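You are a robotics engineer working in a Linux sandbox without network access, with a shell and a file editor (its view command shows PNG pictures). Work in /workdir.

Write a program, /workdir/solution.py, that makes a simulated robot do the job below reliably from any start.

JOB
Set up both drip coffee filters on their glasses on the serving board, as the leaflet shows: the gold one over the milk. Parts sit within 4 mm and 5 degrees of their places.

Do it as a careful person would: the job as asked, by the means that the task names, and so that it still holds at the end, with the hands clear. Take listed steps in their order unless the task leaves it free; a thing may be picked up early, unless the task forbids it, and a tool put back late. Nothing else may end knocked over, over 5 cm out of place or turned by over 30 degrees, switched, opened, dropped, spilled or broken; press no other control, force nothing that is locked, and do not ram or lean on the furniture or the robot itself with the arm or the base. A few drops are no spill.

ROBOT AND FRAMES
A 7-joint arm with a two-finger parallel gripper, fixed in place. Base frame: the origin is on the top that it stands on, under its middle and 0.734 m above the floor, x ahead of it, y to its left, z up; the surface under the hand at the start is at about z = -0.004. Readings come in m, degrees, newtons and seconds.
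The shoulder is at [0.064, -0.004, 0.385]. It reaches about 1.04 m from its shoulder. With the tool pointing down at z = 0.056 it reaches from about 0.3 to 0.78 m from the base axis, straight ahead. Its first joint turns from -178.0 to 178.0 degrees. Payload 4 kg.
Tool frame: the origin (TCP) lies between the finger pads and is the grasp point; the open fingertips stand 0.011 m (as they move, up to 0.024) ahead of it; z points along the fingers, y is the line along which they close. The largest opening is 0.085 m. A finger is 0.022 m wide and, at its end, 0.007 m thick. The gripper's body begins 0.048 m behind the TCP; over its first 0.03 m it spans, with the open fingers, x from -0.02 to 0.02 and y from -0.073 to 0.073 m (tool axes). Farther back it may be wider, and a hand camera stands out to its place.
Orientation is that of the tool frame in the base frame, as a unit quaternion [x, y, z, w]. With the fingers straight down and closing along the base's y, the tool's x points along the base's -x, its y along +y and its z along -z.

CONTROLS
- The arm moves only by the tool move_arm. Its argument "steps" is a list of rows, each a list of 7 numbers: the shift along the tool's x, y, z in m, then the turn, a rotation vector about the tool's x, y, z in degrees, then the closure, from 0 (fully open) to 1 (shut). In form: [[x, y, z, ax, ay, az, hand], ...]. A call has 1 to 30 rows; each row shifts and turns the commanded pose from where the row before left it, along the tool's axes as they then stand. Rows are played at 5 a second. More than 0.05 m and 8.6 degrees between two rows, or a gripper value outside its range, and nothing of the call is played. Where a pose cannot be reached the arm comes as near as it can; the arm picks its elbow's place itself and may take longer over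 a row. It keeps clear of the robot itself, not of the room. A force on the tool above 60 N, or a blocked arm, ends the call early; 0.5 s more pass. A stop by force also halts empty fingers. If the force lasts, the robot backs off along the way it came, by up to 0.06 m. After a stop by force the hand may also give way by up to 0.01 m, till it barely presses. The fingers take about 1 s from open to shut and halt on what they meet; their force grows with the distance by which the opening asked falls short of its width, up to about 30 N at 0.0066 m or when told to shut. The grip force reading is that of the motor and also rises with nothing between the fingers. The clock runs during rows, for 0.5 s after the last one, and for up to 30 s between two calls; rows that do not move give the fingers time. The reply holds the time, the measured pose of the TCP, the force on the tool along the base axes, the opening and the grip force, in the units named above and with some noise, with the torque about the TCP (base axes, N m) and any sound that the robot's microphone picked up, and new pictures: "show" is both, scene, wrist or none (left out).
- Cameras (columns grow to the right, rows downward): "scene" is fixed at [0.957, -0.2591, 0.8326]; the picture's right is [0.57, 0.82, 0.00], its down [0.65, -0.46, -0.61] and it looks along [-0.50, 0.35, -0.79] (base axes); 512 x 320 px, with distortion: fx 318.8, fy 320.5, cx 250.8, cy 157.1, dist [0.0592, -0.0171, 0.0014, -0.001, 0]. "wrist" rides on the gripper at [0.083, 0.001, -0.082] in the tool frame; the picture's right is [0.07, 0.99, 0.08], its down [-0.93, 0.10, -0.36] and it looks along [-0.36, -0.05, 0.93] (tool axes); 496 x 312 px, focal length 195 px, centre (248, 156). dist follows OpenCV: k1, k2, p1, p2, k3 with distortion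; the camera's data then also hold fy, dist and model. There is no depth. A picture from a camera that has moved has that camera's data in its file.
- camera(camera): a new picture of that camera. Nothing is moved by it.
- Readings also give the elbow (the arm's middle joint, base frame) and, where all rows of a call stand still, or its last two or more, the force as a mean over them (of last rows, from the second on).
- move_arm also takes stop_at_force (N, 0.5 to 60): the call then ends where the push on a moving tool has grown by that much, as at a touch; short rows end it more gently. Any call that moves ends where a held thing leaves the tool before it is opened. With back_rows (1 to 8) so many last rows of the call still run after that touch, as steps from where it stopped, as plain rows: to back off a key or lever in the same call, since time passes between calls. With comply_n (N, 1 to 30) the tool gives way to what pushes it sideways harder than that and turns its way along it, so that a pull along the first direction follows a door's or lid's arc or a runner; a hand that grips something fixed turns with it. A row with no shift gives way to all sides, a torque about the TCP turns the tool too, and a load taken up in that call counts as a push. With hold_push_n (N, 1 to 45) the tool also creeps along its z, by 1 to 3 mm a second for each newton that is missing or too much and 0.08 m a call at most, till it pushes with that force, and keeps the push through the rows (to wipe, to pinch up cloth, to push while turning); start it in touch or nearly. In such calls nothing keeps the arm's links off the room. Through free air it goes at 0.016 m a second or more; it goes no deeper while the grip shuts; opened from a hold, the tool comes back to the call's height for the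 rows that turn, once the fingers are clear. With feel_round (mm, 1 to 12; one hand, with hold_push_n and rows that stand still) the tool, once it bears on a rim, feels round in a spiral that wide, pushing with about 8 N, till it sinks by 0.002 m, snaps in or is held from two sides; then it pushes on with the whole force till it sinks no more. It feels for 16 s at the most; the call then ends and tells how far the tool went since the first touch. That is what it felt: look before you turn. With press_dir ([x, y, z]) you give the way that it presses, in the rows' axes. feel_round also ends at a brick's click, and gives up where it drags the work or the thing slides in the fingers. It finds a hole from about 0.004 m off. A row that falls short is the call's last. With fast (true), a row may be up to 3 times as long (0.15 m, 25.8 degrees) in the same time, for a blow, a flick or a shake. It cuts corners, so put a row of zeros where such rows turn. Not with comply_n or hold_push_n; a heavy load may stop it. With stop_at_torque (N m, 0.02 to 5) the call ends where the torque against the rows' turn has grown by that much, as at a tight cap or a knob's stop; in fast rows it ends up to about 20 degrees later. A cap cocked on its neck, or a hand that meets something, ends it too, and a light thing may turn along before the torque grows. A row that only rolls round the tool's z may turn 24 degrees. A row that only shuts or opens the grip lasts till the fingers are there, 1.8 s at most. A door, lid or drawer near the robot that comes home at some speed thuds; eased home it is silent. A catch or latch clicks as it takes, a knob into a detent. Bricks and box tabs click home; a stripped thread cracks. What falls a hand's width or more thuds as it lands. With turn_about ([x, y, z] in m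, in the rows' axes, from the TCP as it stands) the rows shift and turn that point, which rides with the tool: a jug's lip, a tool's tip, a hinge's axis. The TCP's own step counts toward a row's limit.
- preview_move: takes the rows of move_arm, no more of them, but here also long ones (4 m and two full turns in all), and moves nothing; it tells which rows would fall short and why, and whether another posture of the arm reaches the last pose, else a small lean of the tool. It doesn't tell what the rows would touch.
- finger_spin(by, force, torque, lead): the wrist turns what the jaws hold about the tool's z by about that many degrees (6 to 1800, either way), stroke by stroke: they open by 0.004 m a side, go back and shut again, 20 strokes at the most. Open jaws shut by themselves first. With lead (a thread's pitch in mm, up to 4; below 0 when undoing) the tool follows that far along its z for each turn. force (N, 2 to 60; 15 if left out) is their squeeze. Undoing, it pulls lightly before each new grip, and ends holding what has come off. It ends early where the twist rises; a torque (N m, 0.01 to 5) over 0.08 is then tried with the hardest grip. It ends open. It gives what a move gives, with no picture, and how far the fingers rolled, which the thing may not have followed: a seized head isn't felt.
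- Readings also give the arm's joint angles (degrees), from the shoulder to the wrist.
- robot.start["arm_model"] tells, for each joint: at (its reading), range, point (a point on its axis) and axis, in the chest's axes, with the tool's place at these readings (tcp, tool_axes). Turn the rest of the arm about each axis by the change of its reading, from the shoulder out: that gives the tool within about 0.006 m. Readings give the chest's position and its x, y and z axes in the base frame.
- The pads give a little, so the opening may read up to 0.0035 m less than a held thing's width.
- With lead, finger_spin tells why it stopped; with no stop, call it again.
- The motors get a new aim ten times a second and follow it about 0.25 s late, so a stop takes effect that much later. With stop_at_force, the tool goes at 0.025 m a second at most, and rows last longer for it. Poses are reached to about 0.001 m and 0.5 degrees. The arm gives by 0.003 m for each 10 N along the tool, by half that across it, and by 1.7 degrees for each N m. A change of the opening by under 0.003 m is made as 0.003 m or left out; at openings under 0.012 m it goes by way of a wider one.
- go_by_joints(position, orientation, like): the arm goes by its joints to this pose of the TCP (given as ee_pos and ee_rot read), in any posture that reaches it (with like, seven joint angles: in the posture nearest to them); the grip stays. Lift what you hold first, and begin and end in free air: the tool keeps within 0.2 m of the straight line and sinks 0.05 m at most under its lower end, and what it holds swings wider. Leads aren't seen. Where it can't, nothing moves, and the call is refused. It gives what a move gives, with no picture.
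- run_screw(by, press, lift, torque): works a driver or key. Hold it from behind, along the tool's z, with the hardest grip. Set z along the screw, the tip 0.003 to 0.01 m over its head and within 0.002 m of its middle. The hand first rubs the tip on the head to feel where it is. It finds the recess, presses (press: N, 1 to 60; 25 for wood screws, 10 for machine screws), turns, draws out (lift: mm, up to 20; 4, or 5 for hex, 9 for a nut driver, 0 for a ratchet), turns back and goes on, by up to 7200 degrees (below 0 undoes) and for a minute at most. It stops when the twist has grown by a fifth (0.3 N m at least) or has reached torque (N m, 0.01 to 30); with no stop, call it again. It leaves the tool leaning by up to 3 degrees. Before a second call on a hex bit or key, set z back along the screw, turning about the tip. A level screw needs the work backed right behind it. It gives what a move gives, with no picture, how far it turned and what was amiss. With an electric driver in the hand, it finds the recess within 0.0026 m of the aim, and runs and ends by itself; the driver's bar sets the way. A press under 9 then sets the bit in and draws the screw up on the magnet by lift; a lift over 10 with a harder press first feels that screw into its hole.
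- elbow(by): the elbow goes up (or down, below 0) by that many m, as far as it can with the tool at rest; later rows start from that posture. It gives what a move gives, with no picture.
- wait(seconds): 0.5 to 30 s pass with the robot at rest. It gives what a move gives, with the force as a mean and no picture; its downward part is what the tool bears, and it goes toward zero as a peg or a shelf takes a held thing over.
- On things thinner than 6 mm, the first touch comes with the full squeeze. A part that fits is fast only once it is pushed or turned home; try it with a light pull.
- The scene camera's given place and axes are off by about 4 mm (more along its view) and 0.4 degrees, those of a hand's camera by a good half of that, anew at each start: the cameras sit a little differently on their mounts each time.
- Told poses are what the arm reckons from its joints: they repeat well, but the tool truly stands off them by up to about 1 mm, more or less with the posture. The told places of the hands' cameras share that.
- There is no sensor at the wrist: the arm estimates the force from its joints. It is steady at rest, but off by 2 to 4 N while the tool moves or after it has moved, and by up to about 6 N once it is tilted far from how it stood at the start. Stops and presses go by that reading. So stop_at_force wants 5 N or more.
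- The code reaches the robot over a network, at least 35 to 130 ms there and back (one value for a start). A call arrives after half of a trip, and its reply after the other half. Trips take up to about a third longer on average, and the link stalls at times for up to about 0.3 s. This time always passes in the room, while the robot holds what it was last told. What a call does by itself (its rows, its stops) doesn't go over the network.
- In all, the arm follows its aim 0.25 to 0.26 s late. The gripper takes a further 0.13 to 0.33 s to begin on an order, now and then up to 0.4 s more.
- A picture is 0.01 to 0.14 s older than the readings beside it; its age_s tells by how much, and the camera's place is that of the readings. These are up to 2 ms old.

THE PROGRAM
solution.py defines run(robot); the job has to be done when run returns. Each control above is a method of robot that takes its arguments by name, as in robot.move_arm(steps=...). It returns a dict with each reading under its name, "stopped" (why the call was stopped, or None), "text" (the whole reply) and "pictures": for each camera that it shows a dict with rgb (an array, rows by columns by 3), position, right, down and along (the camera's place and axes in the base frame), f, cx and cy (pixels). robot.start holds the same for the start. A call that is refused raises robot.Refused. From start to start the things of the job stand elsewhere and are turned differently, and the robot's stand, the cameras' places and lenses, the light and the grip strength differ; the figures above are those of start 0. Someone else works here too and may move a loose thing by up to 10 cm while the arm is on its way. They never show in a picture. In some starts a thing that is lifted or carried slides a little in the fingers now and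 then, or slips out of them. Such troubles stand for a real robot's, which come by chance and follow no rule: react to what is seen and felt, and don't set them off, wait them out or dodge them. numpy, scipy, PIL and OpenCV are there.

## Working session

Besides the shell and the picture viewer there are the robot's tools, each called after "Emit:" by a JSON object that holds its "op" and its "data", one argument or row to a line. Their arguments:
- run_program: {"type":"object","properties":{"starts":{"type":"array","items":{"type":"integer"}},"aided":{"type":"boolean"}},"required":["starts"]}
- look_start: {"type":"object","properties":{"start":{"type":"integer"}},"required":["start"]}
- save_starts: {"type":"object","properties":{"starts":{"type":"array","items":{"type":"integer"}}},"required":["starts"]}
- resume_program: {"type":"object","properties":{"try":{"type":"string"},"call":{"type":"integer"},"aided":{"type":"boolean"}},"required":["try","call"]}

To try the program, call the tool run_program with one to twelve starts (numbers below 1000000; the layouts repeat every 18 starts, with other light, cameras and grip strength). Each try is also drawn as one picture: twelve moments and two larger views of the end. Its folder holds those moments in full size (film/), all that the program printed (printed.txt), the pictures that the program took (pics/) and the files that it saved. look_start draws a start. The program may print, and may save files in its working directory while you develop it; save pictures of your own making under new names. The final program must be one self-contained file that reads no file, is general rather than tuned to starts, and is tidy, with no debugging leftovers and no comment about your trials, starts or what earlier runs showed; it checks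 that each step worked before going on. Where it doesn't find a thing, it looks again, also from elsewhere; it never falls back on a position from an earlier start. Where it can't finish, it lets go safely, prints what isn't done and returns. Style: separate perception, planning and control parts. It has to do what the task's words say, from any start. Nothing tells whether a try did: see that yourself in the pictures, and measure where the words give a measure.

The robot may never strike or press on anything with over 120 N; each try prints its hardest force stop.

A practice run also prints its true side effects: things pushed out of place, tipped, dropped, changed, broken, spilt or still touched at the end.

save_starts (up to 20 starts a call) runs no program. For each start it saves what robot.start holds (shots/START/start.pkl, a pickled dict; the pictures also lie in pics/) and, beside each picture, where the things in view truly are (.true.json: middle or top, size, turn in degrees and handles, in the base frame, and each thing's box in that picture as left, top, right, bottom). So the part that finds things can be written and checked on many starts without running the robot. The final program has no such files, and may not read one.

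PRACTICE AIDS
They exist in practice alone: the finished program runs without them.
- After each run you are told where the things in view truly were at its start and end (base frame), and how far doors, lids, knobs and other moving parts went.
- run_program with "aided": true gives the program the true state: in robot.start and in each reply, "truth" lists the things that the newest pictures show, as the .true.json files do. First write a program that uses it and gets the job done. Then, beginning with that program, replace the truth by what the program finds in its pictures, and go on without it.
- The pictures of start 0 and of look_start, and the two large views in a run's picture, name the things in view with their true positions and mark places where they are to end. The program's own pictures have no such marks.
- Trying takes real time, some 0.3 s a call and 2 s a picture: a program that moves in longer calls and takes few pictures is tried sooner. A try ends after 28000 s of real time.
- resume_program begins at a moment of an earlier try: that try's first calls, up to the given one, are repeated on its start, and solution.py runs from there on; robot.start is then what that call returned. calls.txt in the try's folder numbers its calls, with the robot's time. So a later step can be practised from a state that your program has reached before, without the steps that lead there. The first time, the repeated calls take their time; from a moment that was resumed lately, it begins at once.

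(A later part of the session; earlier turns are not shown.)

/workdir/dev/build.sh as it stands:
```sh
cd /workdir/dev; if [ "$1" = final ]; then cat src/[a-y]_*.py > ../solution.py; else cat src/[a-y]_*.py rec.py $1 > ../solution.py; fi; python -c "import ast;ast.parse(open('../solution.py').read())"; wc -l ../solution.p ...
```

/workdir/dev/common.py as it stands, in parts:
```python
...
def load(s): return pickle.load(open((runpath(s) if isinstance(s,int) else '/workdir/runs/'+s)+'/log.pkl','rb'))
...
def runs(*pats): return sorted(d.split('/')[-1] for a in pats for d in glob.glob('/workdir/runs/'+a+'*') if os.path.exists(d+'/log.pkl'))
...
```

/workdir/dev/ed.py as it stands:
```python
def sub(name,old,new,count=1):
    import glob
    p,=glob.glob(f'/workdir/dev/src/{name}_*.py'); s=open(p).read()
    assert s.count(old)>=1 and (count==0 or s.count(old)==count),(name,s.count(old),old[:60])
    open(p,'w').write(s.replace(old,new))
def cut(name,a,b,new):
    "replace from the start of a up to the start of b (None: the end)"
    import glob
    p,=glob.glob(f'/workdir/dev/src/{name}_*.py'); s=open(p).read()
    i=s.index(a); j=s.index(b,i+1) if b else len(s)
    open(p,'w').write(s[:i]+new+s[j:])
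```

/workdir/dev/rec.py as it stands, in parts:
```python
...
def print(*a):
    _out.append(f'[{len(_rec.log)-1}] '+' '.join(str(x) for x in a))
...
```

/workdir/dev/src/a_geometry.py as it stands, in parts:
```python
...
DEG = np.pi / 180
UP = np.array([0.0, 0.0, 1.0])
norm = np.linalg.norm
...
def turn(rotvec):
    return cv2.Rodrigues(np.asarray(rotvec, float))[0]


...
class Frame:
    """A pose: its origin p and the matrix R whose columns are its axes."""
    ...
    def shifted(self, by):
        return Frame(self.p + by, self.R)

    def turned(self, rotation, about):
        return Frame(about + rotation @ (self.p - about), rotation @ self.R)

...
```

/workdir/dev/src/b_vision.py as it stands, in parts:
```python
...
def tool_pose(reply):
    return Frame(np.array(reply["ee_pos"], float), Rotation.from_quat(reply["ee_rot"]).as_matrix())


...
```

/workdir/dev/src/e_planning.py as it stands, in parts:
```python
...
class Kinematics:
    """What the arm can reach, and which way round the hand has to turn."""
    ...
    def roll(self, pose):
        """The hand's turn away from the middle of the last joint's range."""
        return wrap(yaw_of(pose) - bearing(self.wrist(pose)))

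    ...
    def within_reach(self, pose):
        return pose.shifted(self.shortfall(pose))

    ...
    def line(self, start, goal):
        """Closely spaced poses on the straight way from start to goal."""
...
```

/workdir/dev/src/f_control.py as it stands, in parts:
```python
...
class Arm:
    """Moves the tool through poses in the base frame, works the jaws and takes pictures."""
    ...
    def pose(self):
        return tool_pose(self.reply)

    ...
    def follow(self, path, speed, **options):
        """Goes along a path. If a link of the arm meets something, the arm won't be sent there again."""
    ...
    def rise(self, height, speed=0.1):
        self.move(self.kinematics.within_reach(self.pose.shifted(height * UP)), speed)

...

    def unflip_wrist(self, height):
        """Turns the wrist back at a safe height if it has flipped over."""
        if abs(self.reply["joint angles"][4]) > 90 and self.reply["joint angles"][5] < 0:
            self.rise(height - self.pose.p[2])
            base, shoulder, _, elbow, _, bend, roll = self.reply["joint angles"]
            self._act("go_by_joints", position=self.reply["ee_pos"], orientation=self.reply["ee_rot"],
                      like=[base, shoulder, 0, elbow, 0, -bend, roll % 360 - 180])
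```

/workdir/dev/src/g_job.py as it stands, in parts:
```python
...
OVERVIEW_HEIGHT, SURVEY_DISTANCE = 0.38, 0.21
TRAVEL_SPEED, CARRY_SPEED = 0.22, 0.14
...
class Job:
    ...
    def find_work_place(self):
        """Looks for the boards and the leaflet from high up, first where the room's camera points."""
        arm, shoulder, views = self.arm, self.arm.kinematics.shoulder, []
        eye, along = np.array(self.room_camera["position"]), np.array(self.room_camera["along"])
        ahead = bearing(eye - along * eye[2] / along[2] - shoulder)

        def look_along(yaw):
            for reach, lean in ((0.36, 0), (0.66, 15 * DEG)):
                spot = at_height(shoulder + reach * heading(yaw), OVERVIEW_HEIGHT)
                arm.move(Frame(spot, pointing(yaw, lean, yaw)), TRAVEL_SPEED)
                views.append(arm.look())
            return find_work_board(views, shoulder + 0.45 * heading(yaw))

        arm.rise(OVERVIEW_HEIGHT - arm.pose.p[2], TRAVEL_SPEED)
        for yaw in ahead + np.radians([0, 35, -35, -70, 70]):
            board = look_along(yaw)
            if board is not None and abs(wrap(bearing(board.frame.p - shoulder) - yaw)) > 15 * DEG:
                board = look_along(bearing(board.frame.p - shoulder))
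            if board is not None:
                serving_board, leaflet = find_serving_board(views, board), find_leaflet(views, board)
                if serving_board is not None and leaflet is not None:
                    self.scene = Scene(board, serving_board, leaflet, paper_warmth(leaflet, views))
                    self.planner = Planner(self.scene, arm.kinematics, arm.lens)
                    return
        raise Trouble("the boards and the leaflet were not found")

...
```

```bash
cd /workdir/dev && cat > t5.py <<'E'
from common import *
rows=[]
for d in sorted(glob.glob('/workdir/shots/*/start.pkl'),key=lambda d:int(d.split('/')[-2])):
    s=pickle.load(open(d,'rb')); K=Kinematics(s); p=tool_pose(s)
    rows.append((int(d.split('/')[-2]),s,K,p))
for d in runs('01','02'):
    s=load(d)[0][2]
    if 'arm_model' in s: rows.append((int(d.split('start')[1]),s,Kinematics(s),tool_pose(s)))
seen=set()
for n,s,K,p in sorted(rows,key=lambda r:(r[0]%18,r[0])):
    if n in seen: continue
    seen.add(n)
    print(n%18,n,p.p,np.array(s['ee_rot']),'roll',round(K.roll(p)/DEG),s['joint angles'])
print(s['arm_model']['range'])
E
timeout 500 python t5.py | cut -c1-170
```

```text
0 0 [0.387 0.352 0.333] [0. 1. 0. 0.] roll 133 [41.7, 27.2, -8.0, 85.1, 3.9, 68.0, 129.7]
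0 36 [0.54  0.086 0.35 ] [-0.001  1.    -0.002  0.001] roll 170 [-21.5, 38.2, -57.5, 80.7, 32.4, 78.5, 143.4]
0 54 [0.42  0.125 0.311] [ 0.     1.    -0.001 -0.001] roll 161 [-17.9, 23.9, -50.5, 105.1, 21.0, 61.0, 139.4]
0 72 [ 0.537 -0.085  0.346] [0. 1. 0. 0.] roll -170 [19.5, 31.9, 49.0, 84.3, -24.4, 74.9, -148.4]
0 20016 [ 0.469 -0.027  0.341] [0.    1.    0.001 0.001] roll -176 [-49.3, 36.7, -74.4, 96.7, 36.4, 75.2, 148.0]
1 1 [0.46  0.007 0.338] [0.001 1.    0.001 0.001] roll 179 [-46.2, 36.6, -76.2, 98.7, 36.9, 74.7, 142.0]
1 37 [0.446 0.105 0.344] [0. 1. 0. 0.] roll 165 [-19.9, 23.0, -48.6, 98.3, 18.6, 67.1, 146.2]
1 55 [0.413 0.233 0.298] [0. 1. 0. 0.] roll 147 [16.2, 24.1, -23.7, 99.6, 11.1, 58.6, 136.1]
1 73 [ 0.464 -0.195  0.351] [-0.001  1.    -0.001  0.001] roll -154 [-0.9, 23.9, 36.6, 90.8, -14.8, 70.2, -139.7]
2 2 [ 0.508 -0.086  0.35 ] [-0.001  1.     0.     0.   ] roll -169 [22.4, 28.4, 51.8, 89.7, -22.9, 73.2, -147.2]
2 38 [0.469 0.275 0.356] [-0.001  1.     0.001  0.   ] roll 146 [22.4, 28.5, -18.2, 79.7, 8.9, 73.1, 138.9]
2 56 [ 0.541 -0.143  0.266] [0.    1.    0.    0.001] roll -163 [9.2, 38.1, 43.3, 88.7, -28.1, 64.4, -139.7]
2 74 [0.301 0.347 0.347] [0. 1. 0. 0.] roll 125 [51.5, 18.9, -4.8, 94.9, 1.7, 66.3, 123.2]
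3 3 [0.326 0.368 0.302] [0.    1.    0.001 0.001] roll 126 [49.2, 25.5, -6.9, 94.0, 3.4, 60.6, 122.9]
3 21 [0.43  0.209 0.278] [0. 1. 0. 0.] roll 151 [8.9, 26.8, -28.9, 101.0, 15.2, 56.0, 136.3]
3 39 [0.27  0.377 0.289] [0. 1. 0. 0.] roll 119 [54.7, 24.0, -8.5, 99.5, 4.1, 56.8, 115.3]
3 57 [0.209 0.462 0.313] [ 0.001  1.    -0.001  0.   ] roll 108 [67.5, 28.8, -7.0, 86.2, 3.7, 65.3, 104.8]
3 75 [0.341 0.347 0.311] [0.002 1.    0.    0.   ] roll 129 [45.5, 24.1, -7.7, 94.4, 3.5, 61.7, 125.7]
4 4 [ 0.522 -0.132  0.259] [0. 1. 0. 0.] roll -164 [11.1, 36.3, 43.5, 93.5, -27.7, 61.4, -139.6]
4 22 [0.377 0.242 0.308] [0.001 1.    0.    0.   ] roll 142 [22.7, 19.7, -19.2, 103.2, 7.5, 58.4, 135.2]
4 40 [0.486 0.219 0.288] [-0.001  1.     0.001  0.   ] roll 153 [6.4, 33.3, -32.8, 89.5, 19.5, 62.9, 136.2]
4 58 [0.537 0.083 0.266] [0.001 1.    0.    0.   ] roll 170 [-21.0, 42.6, -53.5, 89.8, 36.4, 66.4, 139.7]
4 76 [0.536 0.087 0.255] [0.001 1.    0.    0.   ] roll 170 [-20.2, 43.3, -52.8, 90.6, 37.1, 64.9, 138.7]
5 5 [0.315 0.335 0.35 ] [-0.001  1.    -0.001 -0.001] roll 127 [48.1, 18.6, -5.9, 94.8, 2.1, 66.8, 125.5]
5 23 [0.346 0.333 0.283] [-0.001  1.     0.001  0.   ] roll 131 [43.4, 25.3, -8.2, 98.6, 4.2, 56.4, 126.9]
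5 41 [ 0.538 -0.077  0.336] [0. 1. 0. 0.] roll -171 [21.1, 32.8, 50.0, 85.5, -25.6, 73.8, -148.3]
5 59 [ 0.539 -0.194  0.314] [-0.001  1.     0.     0.001] roll -158 [0.2, 35.5, 38.7, 80.7, -22.5, 71.6, -139.6]
5 77 [0.517 0.168 0.303] [0. 1. 0. 0.] roll 160 [-5.8, 36.2, -43.4, 86.1, 25.9, 68.1, 138.2]
5 25007 [0.335 0.427 0.292] [ 0.002  1.     0.    -0.001] roll 123 [51.1, 33.0, -9.6, 83.3, 5.7, 64.3, 118.1]
6 6 [ 0.507 -0.196  0.318] [0. 1. 0. 0.] roll -156 [-0.3, 31.4, 37.8, 86.5, -20.0, 68.9, -138.7]
6 24 [ 0.39  -0.379  0.298] [ 0.001  1.    -0.001  0.   ] roll -131 [-46.7, 31.3, 3.8, 84.5, -2.1, 64.2, -129.2]
6 42 [ 0.223 -0.495  0.261] [-0.001  1.     0.001  0.   ] roll -108 [-69.4, 36.0, 4.3, 83.4, -2.9, 60.8, -105.7]
6 60 [ 0.437 -0.323  0.269] [ 0.     1.    -0.001  0.   ] roll -139 [-35.6, 32.5, 8.0, 88.5, -5.0, 59.2, -135.1]
6 78 [ 0.543 -0.003  0.312] [ 0.     1.     0.    -0.001] roll -180 [41.6, 50.5, 84.1, 88.7, -50.3, 86.3, -136.4]
7 7 [-0.132 -0.44   0.248] [0. 1. 0. 0.] roll -66 [-111.9, 32.2, 2.8, 93.3, -1.8, 54.5, -64.7]
7 25 [ 0.447 -0.307  0.331] [0. 1. 0. 0.] roll -142 [-32.1, 28.5, 10.3, 83.0, -5.2, 68.9, -137.0]
7 43 [ 0.195 -0.507  0.293] [ 0.     1.    -0.001 -0.001] roll -105 [-70.5, 34.3, 7.9, 80.2, -4.8, 65.7, -101.0]
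7 61 [ 0.31  -0.446  0.249] [0. 1. 0. 0.] roll -119 [-58.5, 35.7, 3.8, 86.7, -2.6, 57.8, -117.0]
7 79 [ 0.355 -0.349  0.328] [0. 1. 0. 0.] roll -130 [-47.4, 23.9, 3.8, 90.8, -1.7, 65.3, -128.5]
8 8 [0.431 0.113 0.337] [-0.001  1.     0.001  0.   ] roll 163 [-19.5, 21.9, -49.1, 101.4, 18.1, 65.0, 144.7]
8 44 [-0.1    0.413  0.288] [0. 1. 0. 0.] roll 69 [92.7, 27.7, -26.6, 96.8, 14.0, 58.9, 56.0]
8 62 [0.051 0.457 0.323] [0.    1.    0.001 0.   ] roll 89 [86.1, 24.7, -7.2, 91.0, 3.3, 64.5, 85.9]
8 80 [0.463 0.145 0.354] [0. 1. 0. 0.] roll 160 [-9.9, 24.9, -43.1, 92.0, 17.8, 70.2, 143.4]
9 9 [0.542 0.042 0.337] [0.    1.    0.001 0.001] roll 175 [-26.1, 37.2, -54.2, 83.0, 30.5, 75.2, 149.8]
9 27 [0.462 0.169 0.251] [ 0.     1.     0.    -0.001] roll 157 [-0.7, 31.9, -34.4, 101.0, 21.7, 53.9, 137.3]
9 45 [0.34  0.282 0.326] [0. 1. 0. 0.] roll 135 [38.3, 17.3, -8.7, 101.8, 3.0, 61.1, 132.0]
9 63 [0.2   0.442 0.248] [0.    1.    0.001 0.001] roll 108 [66.5, 30.8, -8.6, 96.8, 5.6, 52.7, 102.7]
9 81 [0.542 0.039 0.303] [0.    1.    0.    0.001] roll 175 [-28.2, 41.3, -58.2, 86.6, 36.1, 72.2, 145.4]
10 10 [0.261 0.329 0.246] [0.001 1.    0.    0.   ] roll 121 [51.1, 22.8, -9.6, 111.4, 5.2, 46.2, 116.4]
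10 28 [ 0.408 -0.265  0.332] [-0.002  1.    -0.001 -0.001] roll -143 [-24.8, 21.7, 17.7, 94.6, -7.0, 64.9, -135.6]
10 46 [ 0.431 -0.292  0.346] [0.    1.    0.001 0.   ] roll -142 [-31.1, 25.1, 11.0, 85.8, -5.1, 69.6, -137.1]
10 64 [0.534 0.146 0.301] [0.    1.    0.001 0.001] roll 163 [-7.0, 36.6, -40.6, 84.4, 24.7, 68.1, 142.8]
10 82 [ 0.516 -0.172  0.352] [0. 1. 0. 0.] roll -159 [5.4, 30.2, 42.6, 83.0, -20.7, 74.7, -141.2]
10 11098 [0.482 0.256 0.352] [0. 1. 0. 0.] roll 149 [18.0, 29.3, -21.2, 79.7, 10.7, 72.8, 140.1]
11 11 [ 0.519 -0.16   0.305] [-0.001  1.    -0.001 -0.001] roll -161 [7.4, 33.2, 43.1, 88.2, -23.6, 68.2, -139.9]
11 29 [0.477 0.26  0.357] [0.    1.    0.001 0.   ] roll 148 [19.5, 28.6, -19.8, 79.7, 9.7, 73.3, 140.2]
11 47 [0.222 0.4   0.295] [0. 1. 0. 0.] roll 112 [62.9, 23.4, -6.9, 98.9, 3.2, 57.9, 109.1]
11 65 [0.412 0.198 0.329] [0.    1.    0.    0.001] roll 151 [3.9, 21.2, -34.3, 99.7, 13.2, 63.1, 137.6]
11 83 [0.196 0.416 0.35 ] [-0.001  1.     0.     0.   ] roll 108 [67.7, 20.7, -5.6, 91.7, 2.1, 67.7, 106.3]
12 12 [ 0.403 -0.182  0.26 ] [0.001 1.    0.    0.   ] roll -152 [-6.0, 22.5, 29.5, 111.0, -14.3, 50.0, -137.2]
12 48 [ 0.521 -0.155  0.304] [0.    1.    0.    0.001] roll -161 [8.0, 33.3, 43.2, 88.4, -24.0, 67.8, -140.4]
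12 66 [ 0.454 -0.05   0.348] [0. 1. 0. 0.] roll -173 [30.7, 19.5, 51.0, 100.9, -16.3, 67.4, -154.9]
12 84 [0.418 0.277 0.294] [0. 1. 0. 0.] roll 142 [25.0, 27.0, -18.3, 94.5, 9.5, 59.9, 133.8]
13 13 [0.533 0.156 0.294] [0.    1.    0.    0.001] roll 162 [-5.2, 37.0, -39.9, 84.8, 24.9, 67.0, 141.4]
13 31 [ 0.471 -0.272  0.356] [0. 1. 0. 0.] roll -146 [-18.7, 28.0, 24.1, 80.8, -11.5, 73.6, -136.5]
13 49 [0.422 0.083 0.301] [ 0.     1.    -0.001  0.   ] roll 167 [-31.5, 28.5, -62.7, 107.8, 28.9, 61.6, 137.2]
13 67 [0.46  0.021 0.34 ] [0.001 1.    0.    0.   ] roll 177 [-43.8, 35.4, -74.6, 98.5, 35.5, 74.2, 141.3]
13 85 [ 0.264 -0.36   0.304] [0. 1. 0. 0.] roll -120 [-56.6, 20.3, 5.5, 101.6, -2.3, 58.2, -117.1]
14 14 [0.536 0.086 0.321] [0. 1. 0. 0.] roll 170 [-22.7, 40.2, -58.6, 84.6, 34.8, 74.7, 140.9]
14 32 [0.289 0.46  0.315] [-0.001  1.    -0.001  0.   ] roll 117 [65.9, 31.9, 4.1, 80.1, -2.3, 68.2, 118.4]
14 50 [ 0.589 -0.118  0.254] [-0.001  1.     0.     0.   ] roll -167 [11.1, 44.2, 44.3, 80.3, -31.6, 68.2, -143.3]
14 68 [0.344 0.421 0.301] [-0.001  1.     0.     0.   ] roll 124 [49.6, 32.4, -10.2, 82.7, 6.0, 65.4, 119.4]
14 86 [0.468 0.276 0.351] [0. 1. 0. 0.] roll 146 [22.8, 28.8, -18.0, 80.1, 8.9, 72.5, 138.7]
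15 15 [0.234 0.381 0.279] [0. 1. 0. 0.] roll 115 [59.8, 23.2, -7.6, 102.7, 3.7, 54.4, 111.1]
15 33 [0.513 0.18  0.283] [0.    1.    0.001 0.   ] roll 158 [-2.2, 36.4, -39.1, 87.9, 24.4, 64.4, 137.9]
15 51 [0.573 0.001 0.262] [0.001 1.    0.    0.001] roll 180 [-31.7, 50.3, -62.1, 83.9, 45.3, 73.0, 145.0]
15 69 [0.346 0.363 0.287] [0. 1. 0. 0.] roll 128 [46.4, 27.6, -7.6, 93.5, 4.1, 59.0, 124.7]
15 87 [ 0.516 -0.266  0.273] [0. 1. 0. 0.] roll -150 [-13.7, 37.8, 28.9, 81.7, -19.0, 65.4, -134.5]
16 16 [0.313 0.396 0.351] [0. 1. 0. 0.] roll 123 [53.6, 24.7, -5.5, 85.3, 2.5, 70.0, 120.5]
16 34 [0.527 0.211 0.263] [0. 1. 0. 0.] roll 156 [4.5, 39.5, -33.9, 84.4, 23.4, 63.2, 137.0]
16 52 [0.394 0.374 0.301] [ 0.     1.     0.    -0.001] roll 132 [47.8, 31.1, -0.4, 84.3, 0.2, 64.7, 131.8]
16 70 [0.317 0.442 0.3  ] [0. 1. 0. 0.] roll 120 [55.0, 32.7, -7.7, 82.1, 4.5, 65.5, 116.6]
16 88 [0.166 0.429 0.34 ] [0. 1. 0. 0.] roll 104 [72.3, 21.7, -5.1, 92.3, 2.0, 66.1, 102.2]
17 17 [0.352 0.413 0.333] [0. 1. 0. 0.] roll 125 [59.1, 30.0, 7.4, 80.1, -3.9, 70.2, 128.7]
17 35 [0.403 0.339 0.256] [ 0.     1.    -0.001 -0.001] roll 135 [39.0, 32.3, -8.3, 92.0, 5.4, 56.1, 130.9]
17 53 [0.511 0.185 0.337] [0. 1. 0. 0.] roll 158 [-1.0, 32.7, -38.6, 82.4, 20.7, 72.1, 140.5]
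17 71 [0.459 0.291 0.342] [0. 1. 0. 0.] roll 144 [25.6, 29.2, -16.7, 81.0, 8.5, 71.0, 137.0]
17 89 [0.486 0.2   0.245] [0.001 1.    0.    0.001] roll 155 [5.3, 35.4, -30.8, 94.8, 21.1, 55.6, 136.5]
[[-175.0, 175.0], [-126.0, 126.0], [-175.0, 175.0], [2.0, 145.0], [-175.0, 175.0], [-117.0, 117.0], [-175.0, 175.0]]
```

```bash
cd /workdir/dev && cat rec.py && sh build.sh
```

```text
# ---- dev recorder ----
import pickle as _pickle, time as _time, traceback as _tb, sys as _sys, builtins as _b
def _tag():
    f=_sys._getframe(2); n=[]; key=None
    while f:
        if isinstance(f.f_locals.get('self'),Job) and f.f_code.co_name not in('run','attempt','<genexpr>','look_around','look_at'):
            n.append(f.f_code.co_name); key=key or f.f_locals.get('key')
        f=f.f_back
    return '/'.join(n[::-1])+(' '+' '.join(key) if key else '')
def _snap():
    j=_job[0]
    if j is None or j.scene is None: return None
    d=lambda p:(p.pose.p,p.pose.R,p.scale*(-1 if p.shape in UPTURNED else 1)); S=j.scene
    return dict(parts={k:d(p) for k,p in S.parts.items()},held=j.held and (j.held_key,d(j.held)),mount=j.arm.mount.error.copy(),scale=S.scale,level=S.level,white=S.white,
                boards=[(b.frame.p,b.frame.R,b.half) for b in(S.work_board,S.serving_board)],leaflet=(S.leaflet.p,S.leaflet.R))
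class _Rec:
    def __init__(s,robot):
        s._r=robot; s.start=robot.start; s.Refused=robot.Refused; s.log=[('start',{},robot.start)]
    def __getattr__(s,name):
        def call(**kw):
            try: r=getattr(s._r,name)(**kw)
            except s.Refused as e:
                s.log.append((name,kw,{'refused':str(e),'tag':_tag()})); raise
            r['tag']=_tag(); r['snap']=_snap(); s.log.append((name,kw,r)); return r
        return call
_run=run; _out=[]; _job=[None]; _init=Job.__init__
def _init2(self,robot): _init(self,robot); _job[0]=self
Job.__init__=_init2
_measure=Scene.measure; _review=Scene.review; _update=Scene.update; _measured=Scene.measured; _last=[None]; _ev={}
def _measured2(self,g,v): _last[0]=r=_measured(self,g,v); _ev[r[0]]=r[1]; return r
Scene.measured=_measured2
def _measure2(self,key,views):
    old=self.parts[key]; _measure(self,key,views); new=self.parts.get(key); who=_sys._getframe(1).f_code.co_name; e=round(float(_last[0][1]),2)
    if new is None: print('  LOST',*key,who,e)
    elif e<1.3 or (who=='inspect' and not self.in_place(key) and _sys._getframe(2).f_code.co_name!='close_in') or norm(new.top-old.top)>.003: print('  meas',*key,who,(new.middle-old.middle)*1000,'tilt',round(old.tilt/DEG,1),round(new.tilt/DEG,1),e)
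Scene.measure=_measure2
def _review2(self,views):
    r=_review(self,views)
    for k,p in self.parts.items():
        if p in r: print('  doubt',*k,round(float(agreement(p,self.views_of(p,views))),2))
    return r
Scene.review=_review2
def _update2(self,*a,**kw):
    old=dict(self.parts); _update(self,*a,**kw)
    o=(self.missing(),[(' '.join(k),round(float(_ev[p]),2)) for k,p in self.parts.items() if _ev.get(p,9)<1.45],[(' '.join(k),round(norm(p.middle-old[k].middle)*1000)) for k,p in self.parts.items() if k in old and norm(p.middle-old[k].middle)>.003])
    if any(o): print('  update missing/weak/moved',*o)
    for k,p in self.parts.items():
        if old and len(old)>2 and k not in old or p.shape in UPTURNED: print('  found',*k,'UPTURNED'*(p.shape in UPTURNED),round(p.tilt/DEG),round((p.pose.p[2]-self.level)*1000),round(float(_ev.get(p,0)),2))
Scene.update=_update2
def print(*a):
    _out.append(f'[{len(_rec.log)-1}] '+' '.join(str(x) for x in a))
def run(robot):
    global _rec
    _rec=_Rec(robot); np.set_printoptions(suppress=True,linewidth=200,precision=1); t=_time.process_time()
    try: _run(_rec)
    except Exception: print('CRASH',_tb.format_exc())
    finally:
        print('cpu',round(_time.process_time()-t))
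        _pickle.dump(_rec.log,open('log.pkl','wb')); open('out.txt','w').write('\n'.join(_out)+'\n'); _b.print('\n'.join(_out)[-1500:])
1737 ../solution.py
```

Emit:
{"op": "run_program", "data": {
  "starts": [20016,25007],
  "aided": true
}}

```text
start 20016: the program ran to its end; ended at 10 s after 7 calls; force stops 0; side effects: none; picture: runs/028_start20016/film.png
truly, at the start (base frame, m): milk glass middle [0.63, 0.193, 0.048], turned -47.0 degrees; gold filter dish middle [0.259, -0.014, 0.007], turned -6.0 degrees; gold filter chamber middle [0.341, 0.217, 0.035], turned 27.0 degrees; gold filter press middle [0.281, 0.125, 0.022], turned 21.0 degrees; gold filter lid middle [0.721, 0.16, 0.022], turned -54.0 degrees; plain glass middle [0.431, 0.221, 0.048], turned 89.0 degrees; silver filter dish middle [0.725, -0.039, 0.007], turned 128.0 degrees; silver filter chamber middle [0.538, 0.194, 0.035], turned -90.0 degrees; silver filter press middle [0.533, -0.028, 0.011], turned -80.0 degrees; silver filter lid middle [0.234, 0.233, 0.022], turned -155.0 degrees; serving board middle [0.477, 0.084, 0.017], turned -3.0 degrees; coffee work board middle [0.479, 0.121, 0.002], turned -3.0 degrees
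truly, at the end (base frame, m): milk glass middle [0.63, 0.193, 0.048], turned -47.0 degrees; gold filter dish middle [0.259, -0.014, 0.007], turned -6.0 degrees; gold filter chamber middle [0.341, 0.217, 0.035], turned 27.0 degrees; gold filter press middle [0.281, 0.125, 0.022], turned 21.0 degrees; gold filter lid middle [0.721, 0.16, 0.022], turned -54.0 degrees; plain glass middle [0.431, 0.221, 0.048], turned 89.0 degrees; silver filter dish middle [0.725, -0.039, 0.007], turned 128.0 degrees; silver filter chamber middle [0.538, 0.194, 0.035], turned -90.0 degrees; silver filter press middle [0.533, -0.028, 0.011], turned -80.0 degrees; silver filter lid middle [0.234, 0.233, 0.022], turned -155.0 degrees; serving board middle [0.477, 0.084, 0.017], turned -3.0 degrees; coffee work board middle [0.479, 0.121, 0.002], turned -3.0 degrees
[2] work place: out of reach
[4] work place: out of reach
[6] work place: out of reach
[7] work place: out of reach
[7] Not done. Not in place: gold glass, silver glass, gold dish, silver dish, gold chamber, silver chamber, gold press, silver press, gold lid, silver lid
[7] cpu 0

start 25007: the program ran to its end; ended at 10 s after 7 calls; force stops 0; side effects: none; picture: runs/028_start25007/film.png
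truly, at the start (base frame, m): milk glass middle [0.505, 0.145, 0.046], turned 38.0 degrees; gold filter dish middle [0.758, 0.176, 0.013], turned -67.0 degrees; gold filter chamber middle [0.426, 0.12, 0.032], turned -162.0 degrees; gold filter press middle [0.473, -0.1, 0.019], turned 126.0 degrees; gold filter lid middle [0.301, -0.003, 0.018], turned -174.0 degrees; plain glass middle [0.588, 0.206, 0.046], turned -17.0 degrees; silver filter dish middle [0.401, -0.134, 0.013], turned 132.0 degrees; silver filter chamber middle [0.366, 0.034, 0.032], turned -98.0 degrees; silver filter press middle [0.741, 0.045, 0.007], turned -138.0 degrees; silver filter lid middle [0.663, 0.291, 0.018], turned -106.0 degrees; serving board middle [0.563, 0.038, 0.013], turned 43.0 degrees; coffee work board middle [0.536, 0.066, -0.002], turned 43.0 degrees; leaflet middle [0.345, 0.262, 0.125], turned 46.0 degrees
truly, at the end (base frame, m): milk glass middle [0.505, 0.145, 0.046], turned 38.0 degrees; gold filter dish middle [0.758, 0.176, 0.013], turned -67.0 degrees; gold filter chamber middle [0.426, 0.12, 0.032], turned -162.0 degrees; gold filter press middle [0.473, -0.1, 0.019], turned 126.0 degrees; gold filter lid middle [0.301, -0.003, 0.018], turned -174.0 degrees; plain glass middle [0.588, 0.206, 0.046], turned -17.0 degrees; silver filter dish middle [0.401, -0.134, 0.013], turned 132.0 degrees; silver filter chamber middle [0.366, 0.034, 0.032], turned -98.0 degrees; silver filter press middle [0.741, 0.045, 0.007], turned -138.0 degrees; silver filter lid middle [0.663, 0.291, 0.018], turned -106.0 degrees; serving board middle [0.563, 0.038, 0.013], turned 43.0 degrees; coffee work board middle [0.536, 0.066, -0.002], turned 43.0 degrees; leaflet middle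 [0.345, 0.262, 0.125], turned 46.0 degrees
[2] work place: out of reach
[4] work place: out of reach
[6] work place: out of reach
[7] work place: out of reach
[7] Not done. Not in place: gold glass, silver glass, gold dish, silver dish, gold chamber, silver chamber, gold press, silver press, gold lid, silver lid
[7] cpu 0
```

View /workdir/runs/026_start25007/film.png

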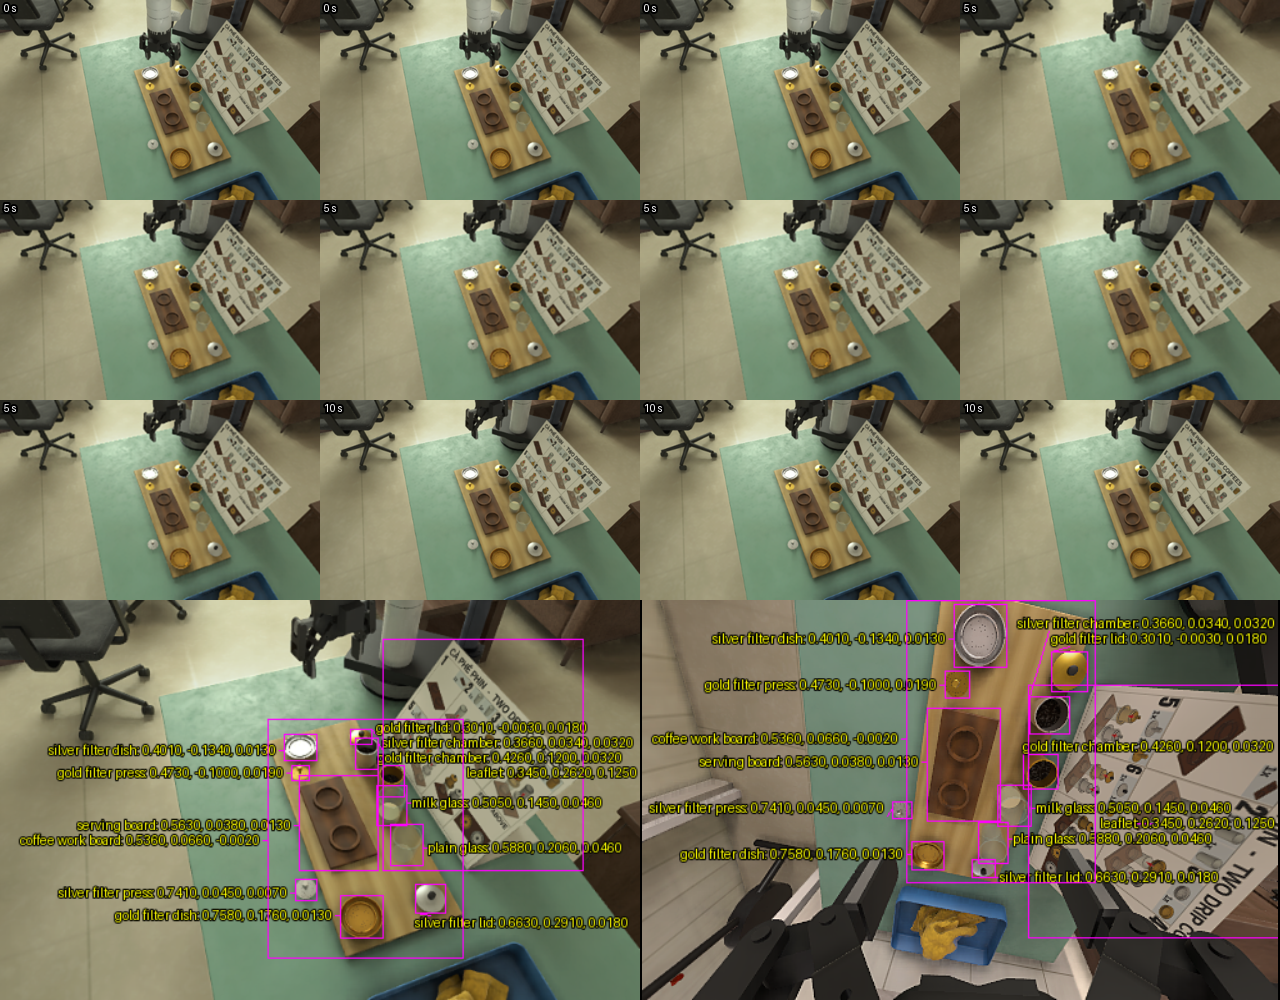

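```bash
cd /workdir/dev && cat > t6.py <<'E'
from common import *
for d in ['028_start20016','028_start25007']:
    L=load(d); K=Kinematics(L[0][2]); print(d,K.shoulder,K.near,K.far)
    for i,(n,k,r) in enumerate(L):
        print(i,n,len(k.get('steps',[])),r['ee_pos'],'roll',round(K.roll(tool_pose(r))/DEG),r['joint angles'])
    print(L[2][2]['text'][:700])
s=pickle.load(open('/workdir/shots/25007/start.pkl','rb')); print(s['ee_pos'],s['joint angles'],s['pictures']['scene']['position'],L[0][2]['pictures']['scene']['position'])
E
timeout 100 python t6.py
```

```text
028_start20016 [0.06  0.    0.385] 0.2651590214388426 0.722102108614693
0 start 0 [0.4691, -0.0266, 0.3407] roll -176 [-49.3, 36.7, -74.4, 96.7, 36.4, 75.2, 148.0]
1 move_arm 4 [0.4689, -0.0271, 0.3805] roll -176 [-50.3, 34.3, -76.5, 91.8, 33.7, 80.8, 150.5]
2 move_arm 30 [0.4386, 0.0386, 0.3794] roll -114 [-33.9, 69.3, -123.2, 97.3, 62.3, 117.4, 175.1]
3 move_arm 4 [0.4386, 0.0385, 0.3796] roll -114 [-34.0, 69.2, -123.0, 97.2, 62.2, 117.4, 175.1]
4 move_arm 23 [0.4372, 0.0404, 0.3797] roll -114 [-33.7, 69.2, -123.2, 97.4, 62.1, 117.4, 175.5]
5 move_arm 4 [0.4373, 0.0403, 0.3798] roll -114 [-33.7, 69.2, -123.2, 97.4, 62.1, 117.4, 175.6]
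6 move_arm 23 [0.4342, 0.043, 0.3786] roll -113 [-33.5, 69.2, -123.2, 98.0, 61.8, 117.2, 175.5]
7 move_arm 9 [0.4333, 0.0439, 0.3885] roll -113 [-33.6, 68.2, -124.0, 97.2, 61.2, 117.4, 175.6]
t: 4.3
ee_pos: [0.4386, 0.0386, 0.3794]
ee_rot: [-0.584, 0.812, 0.0, 0.002]
ft_force: [0.5, -0.5, -1.0]
torque: [0.08, 0.25, -0.05]
gripper_width: 0.0853
grasp_force: 0.1
joint angles: [-33.9, 69.3, -123.2, 97.3, 62.3, 117.4, 175.1]
elbow: [0.3761, -0.2311, 0.5391]
out of reach, approached as far as the arm can: row 12 (row 12: joint 6, 7 at its end (1 is at the shoulder); short by 0.003 m and 4.0 degrees)
joints allow a turn about the tool's z of: [360.0, 0.0]
chest position: [0.0001, 0.0001, 0.3849]
chest axes: [[1.0, 0.0, 0.0], [0.0, 1.0, 0.0], [0.0, 0.0, 1.0]]
028_start25007 [ 0.06  -0.     0.385] 0.2651519096750622 0.7219549455749648
0 start 0 [0.5426, -0.0075, 0.2923] roll -179 [-32.3, 40.6, -54.5, 87.7, 34.4, 69.7, 152.0]
1 move_arm 5 [0.5428, -0.0075, 0.3804] roll -179 [-32.6, 35.8, -57.3, 77.7, 29.8, 82.2, 156.4]
2 move_arm 29 [0.5032, -0.0058, 0.3787] roll -124 [-36.7, 69.5, -118.1, 86.2, 69.1, 117.4, 175.2]
3 move_arm 4 [0.5032, -0.0054, 0.3803] roll -124 [-36.6, 69.3, -118.0, 86.0, 69.0, 117.5, 175.2]
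4 move_arm 21 [0.5007, -0.0033, 0.3789] roll -124 [-36.6, 69.4, -118.1, 86.6, 68.7, 117.3, 175.4]
5 move_arm 4 [0.5008, -0.0035, 0.3798] roll -124 [-36.6, 69.3, -118.2, 86.5, 68.7, 117.4, 175.4]
6 move_arm 21 [0.4984, -0.0023, 0.38] roll -123 [-36.7, 69.3, -118.5, 87.2, 68.6, 117.2, 175.7]
7 move_arm 9 [0.4966, -0.0011, 0.3895] roll -123 [-36.6, 68.3, -118.8, 86.3, 67.8, 117.7, 175.8]
t: 4.1
ee_pos: [0.5032, -0.0058, 0.3787]
ee_rot: [-0.462, 0.887, -0.001, 0.003]
ft_force: [0.2, -2.2, 0.1]
torque: [0.21, -0.04, 0.24]
gripper_width: 0.0853
grasp_force: 0.0
joint angles: [-36.7, 69.5, -118.1, 86.2, 69.1, 117.4, 175.2]
elbow: [0.3658, -0.246, 0.5369]
out of reach, approached as far as the arm can: row 10 (row 10: joint 6, 7 at its end (1 is at the shoulder); short by 0.003 m and 7.0 degrees)
joints allow a turn about the tool's z of: [360.0, 0.0]
chest position: [0.0, -0.0001, 0.3847]
chest axes: [[1.0, 0.0, 0.0], [0.0, 1.0, 0.0], [0.0, 0.0, 1.0]]
[0.3352, 0.4269, 0.2925] [51.1, 33.0, -9.6, 83.3, 5.7, 64.3, 118.1] [ 0.595 -0.083  0.722] [1.044 0.231 0.831]
```

```bash
cd /workdir/dev && python - <<'E'
from ed import *
sub('f','''    def unflip_wrist(self, height):''','''    def unwind(self):
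        """Rolls the hand on the spot toward the middle of the last joint's range."""
        roll = turn(self.reply["joint angles"][6] * DEG * self.pose.axis)
        self.follow([self.pose, self.pose.turned(roll, self.pose.p)], speed=0.1)

    def unflip_wrist(self, height):''')
sub('g','''        arm.rise(OVERVIEW_HEIGHT - arm.pose.p[2], TRAVEL_SPEED)
''','''        arm.rise(OVERVIEW_HEIGHT - arm.pose.p[2], TRAVEL_SPEED)
        arm.unwind()
''')
E
grep -n "def turned" -A4 src/a_geometry.py; grep -n "def wrap" -A3 src/a_geometry.py
cat > t7.py <<'E'
from common import *
class R:
    class Refused(Exception): pass
    def __init__(s,start): s.start=start
    def move_arm(s,steps,**k):
        a=np.array(steps); print(len(a),'sum',a.sum(0)[:6],'max turn',norm(a[:,3:6],axis=1).max().round(1)); return dict(s.start,stopped=None,text='')
s=load('028_start25007')[0][2]; print(np.array(s['arm_model']['axis'])[6])
for j in (152,-174,0,0.1):
    st=dict(s); st['joint angles']=s['joint angles'][:6]+[j]; Arm(R(st)).unwind()
# a rise with the roll right at the wrap must not spin the hand
K=Kinematics(s); worst=0
for y in np.r_[np.linspace(-2e-3,2e-3,41),K.shoulder[1]]:
    for x in (.3,.45,.6,.8):
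        p=Frame(np.array([x,y,.29]),Rotation.from_quat([0,1,0,0]).as_matrix())
        l=K.line(p,K.within_reach(p.shifted(.09*UP))); worst=max(worst,max(Rotation.from_matrix(p.R.T@q.R).magnitude() for q in l))
print('worst spin in rise',worst/DEG)
E
timeout 100 python t7.py; sh build.sh
```

```text
86:    def turned(self, rotation, about):
87-        return Frame(about + rotation @ (self.p - about), rotation @ self.R)
88-
89-    @property
90-    def axis(self):
38:def wrap(angle):
39-    return (angle + np.pi) % (2 * np.pi) - np.pi
40-
41-
[ 0.001 -0.001  1.   ]
25 sum [  0.   0.   0.   0.   0. 152.] max turn 7.0
28 sum [   0.    0.    0.    0.    0. -174.] max turn 7.0
2 sum [0. 0. 0. 0. 0. 0.] max turn 0.0
4 sum [0.  0.  0.  0.  0.  0.1] max turn 0.0
worst spin in rise 0.0
1743 ../solution.py
```

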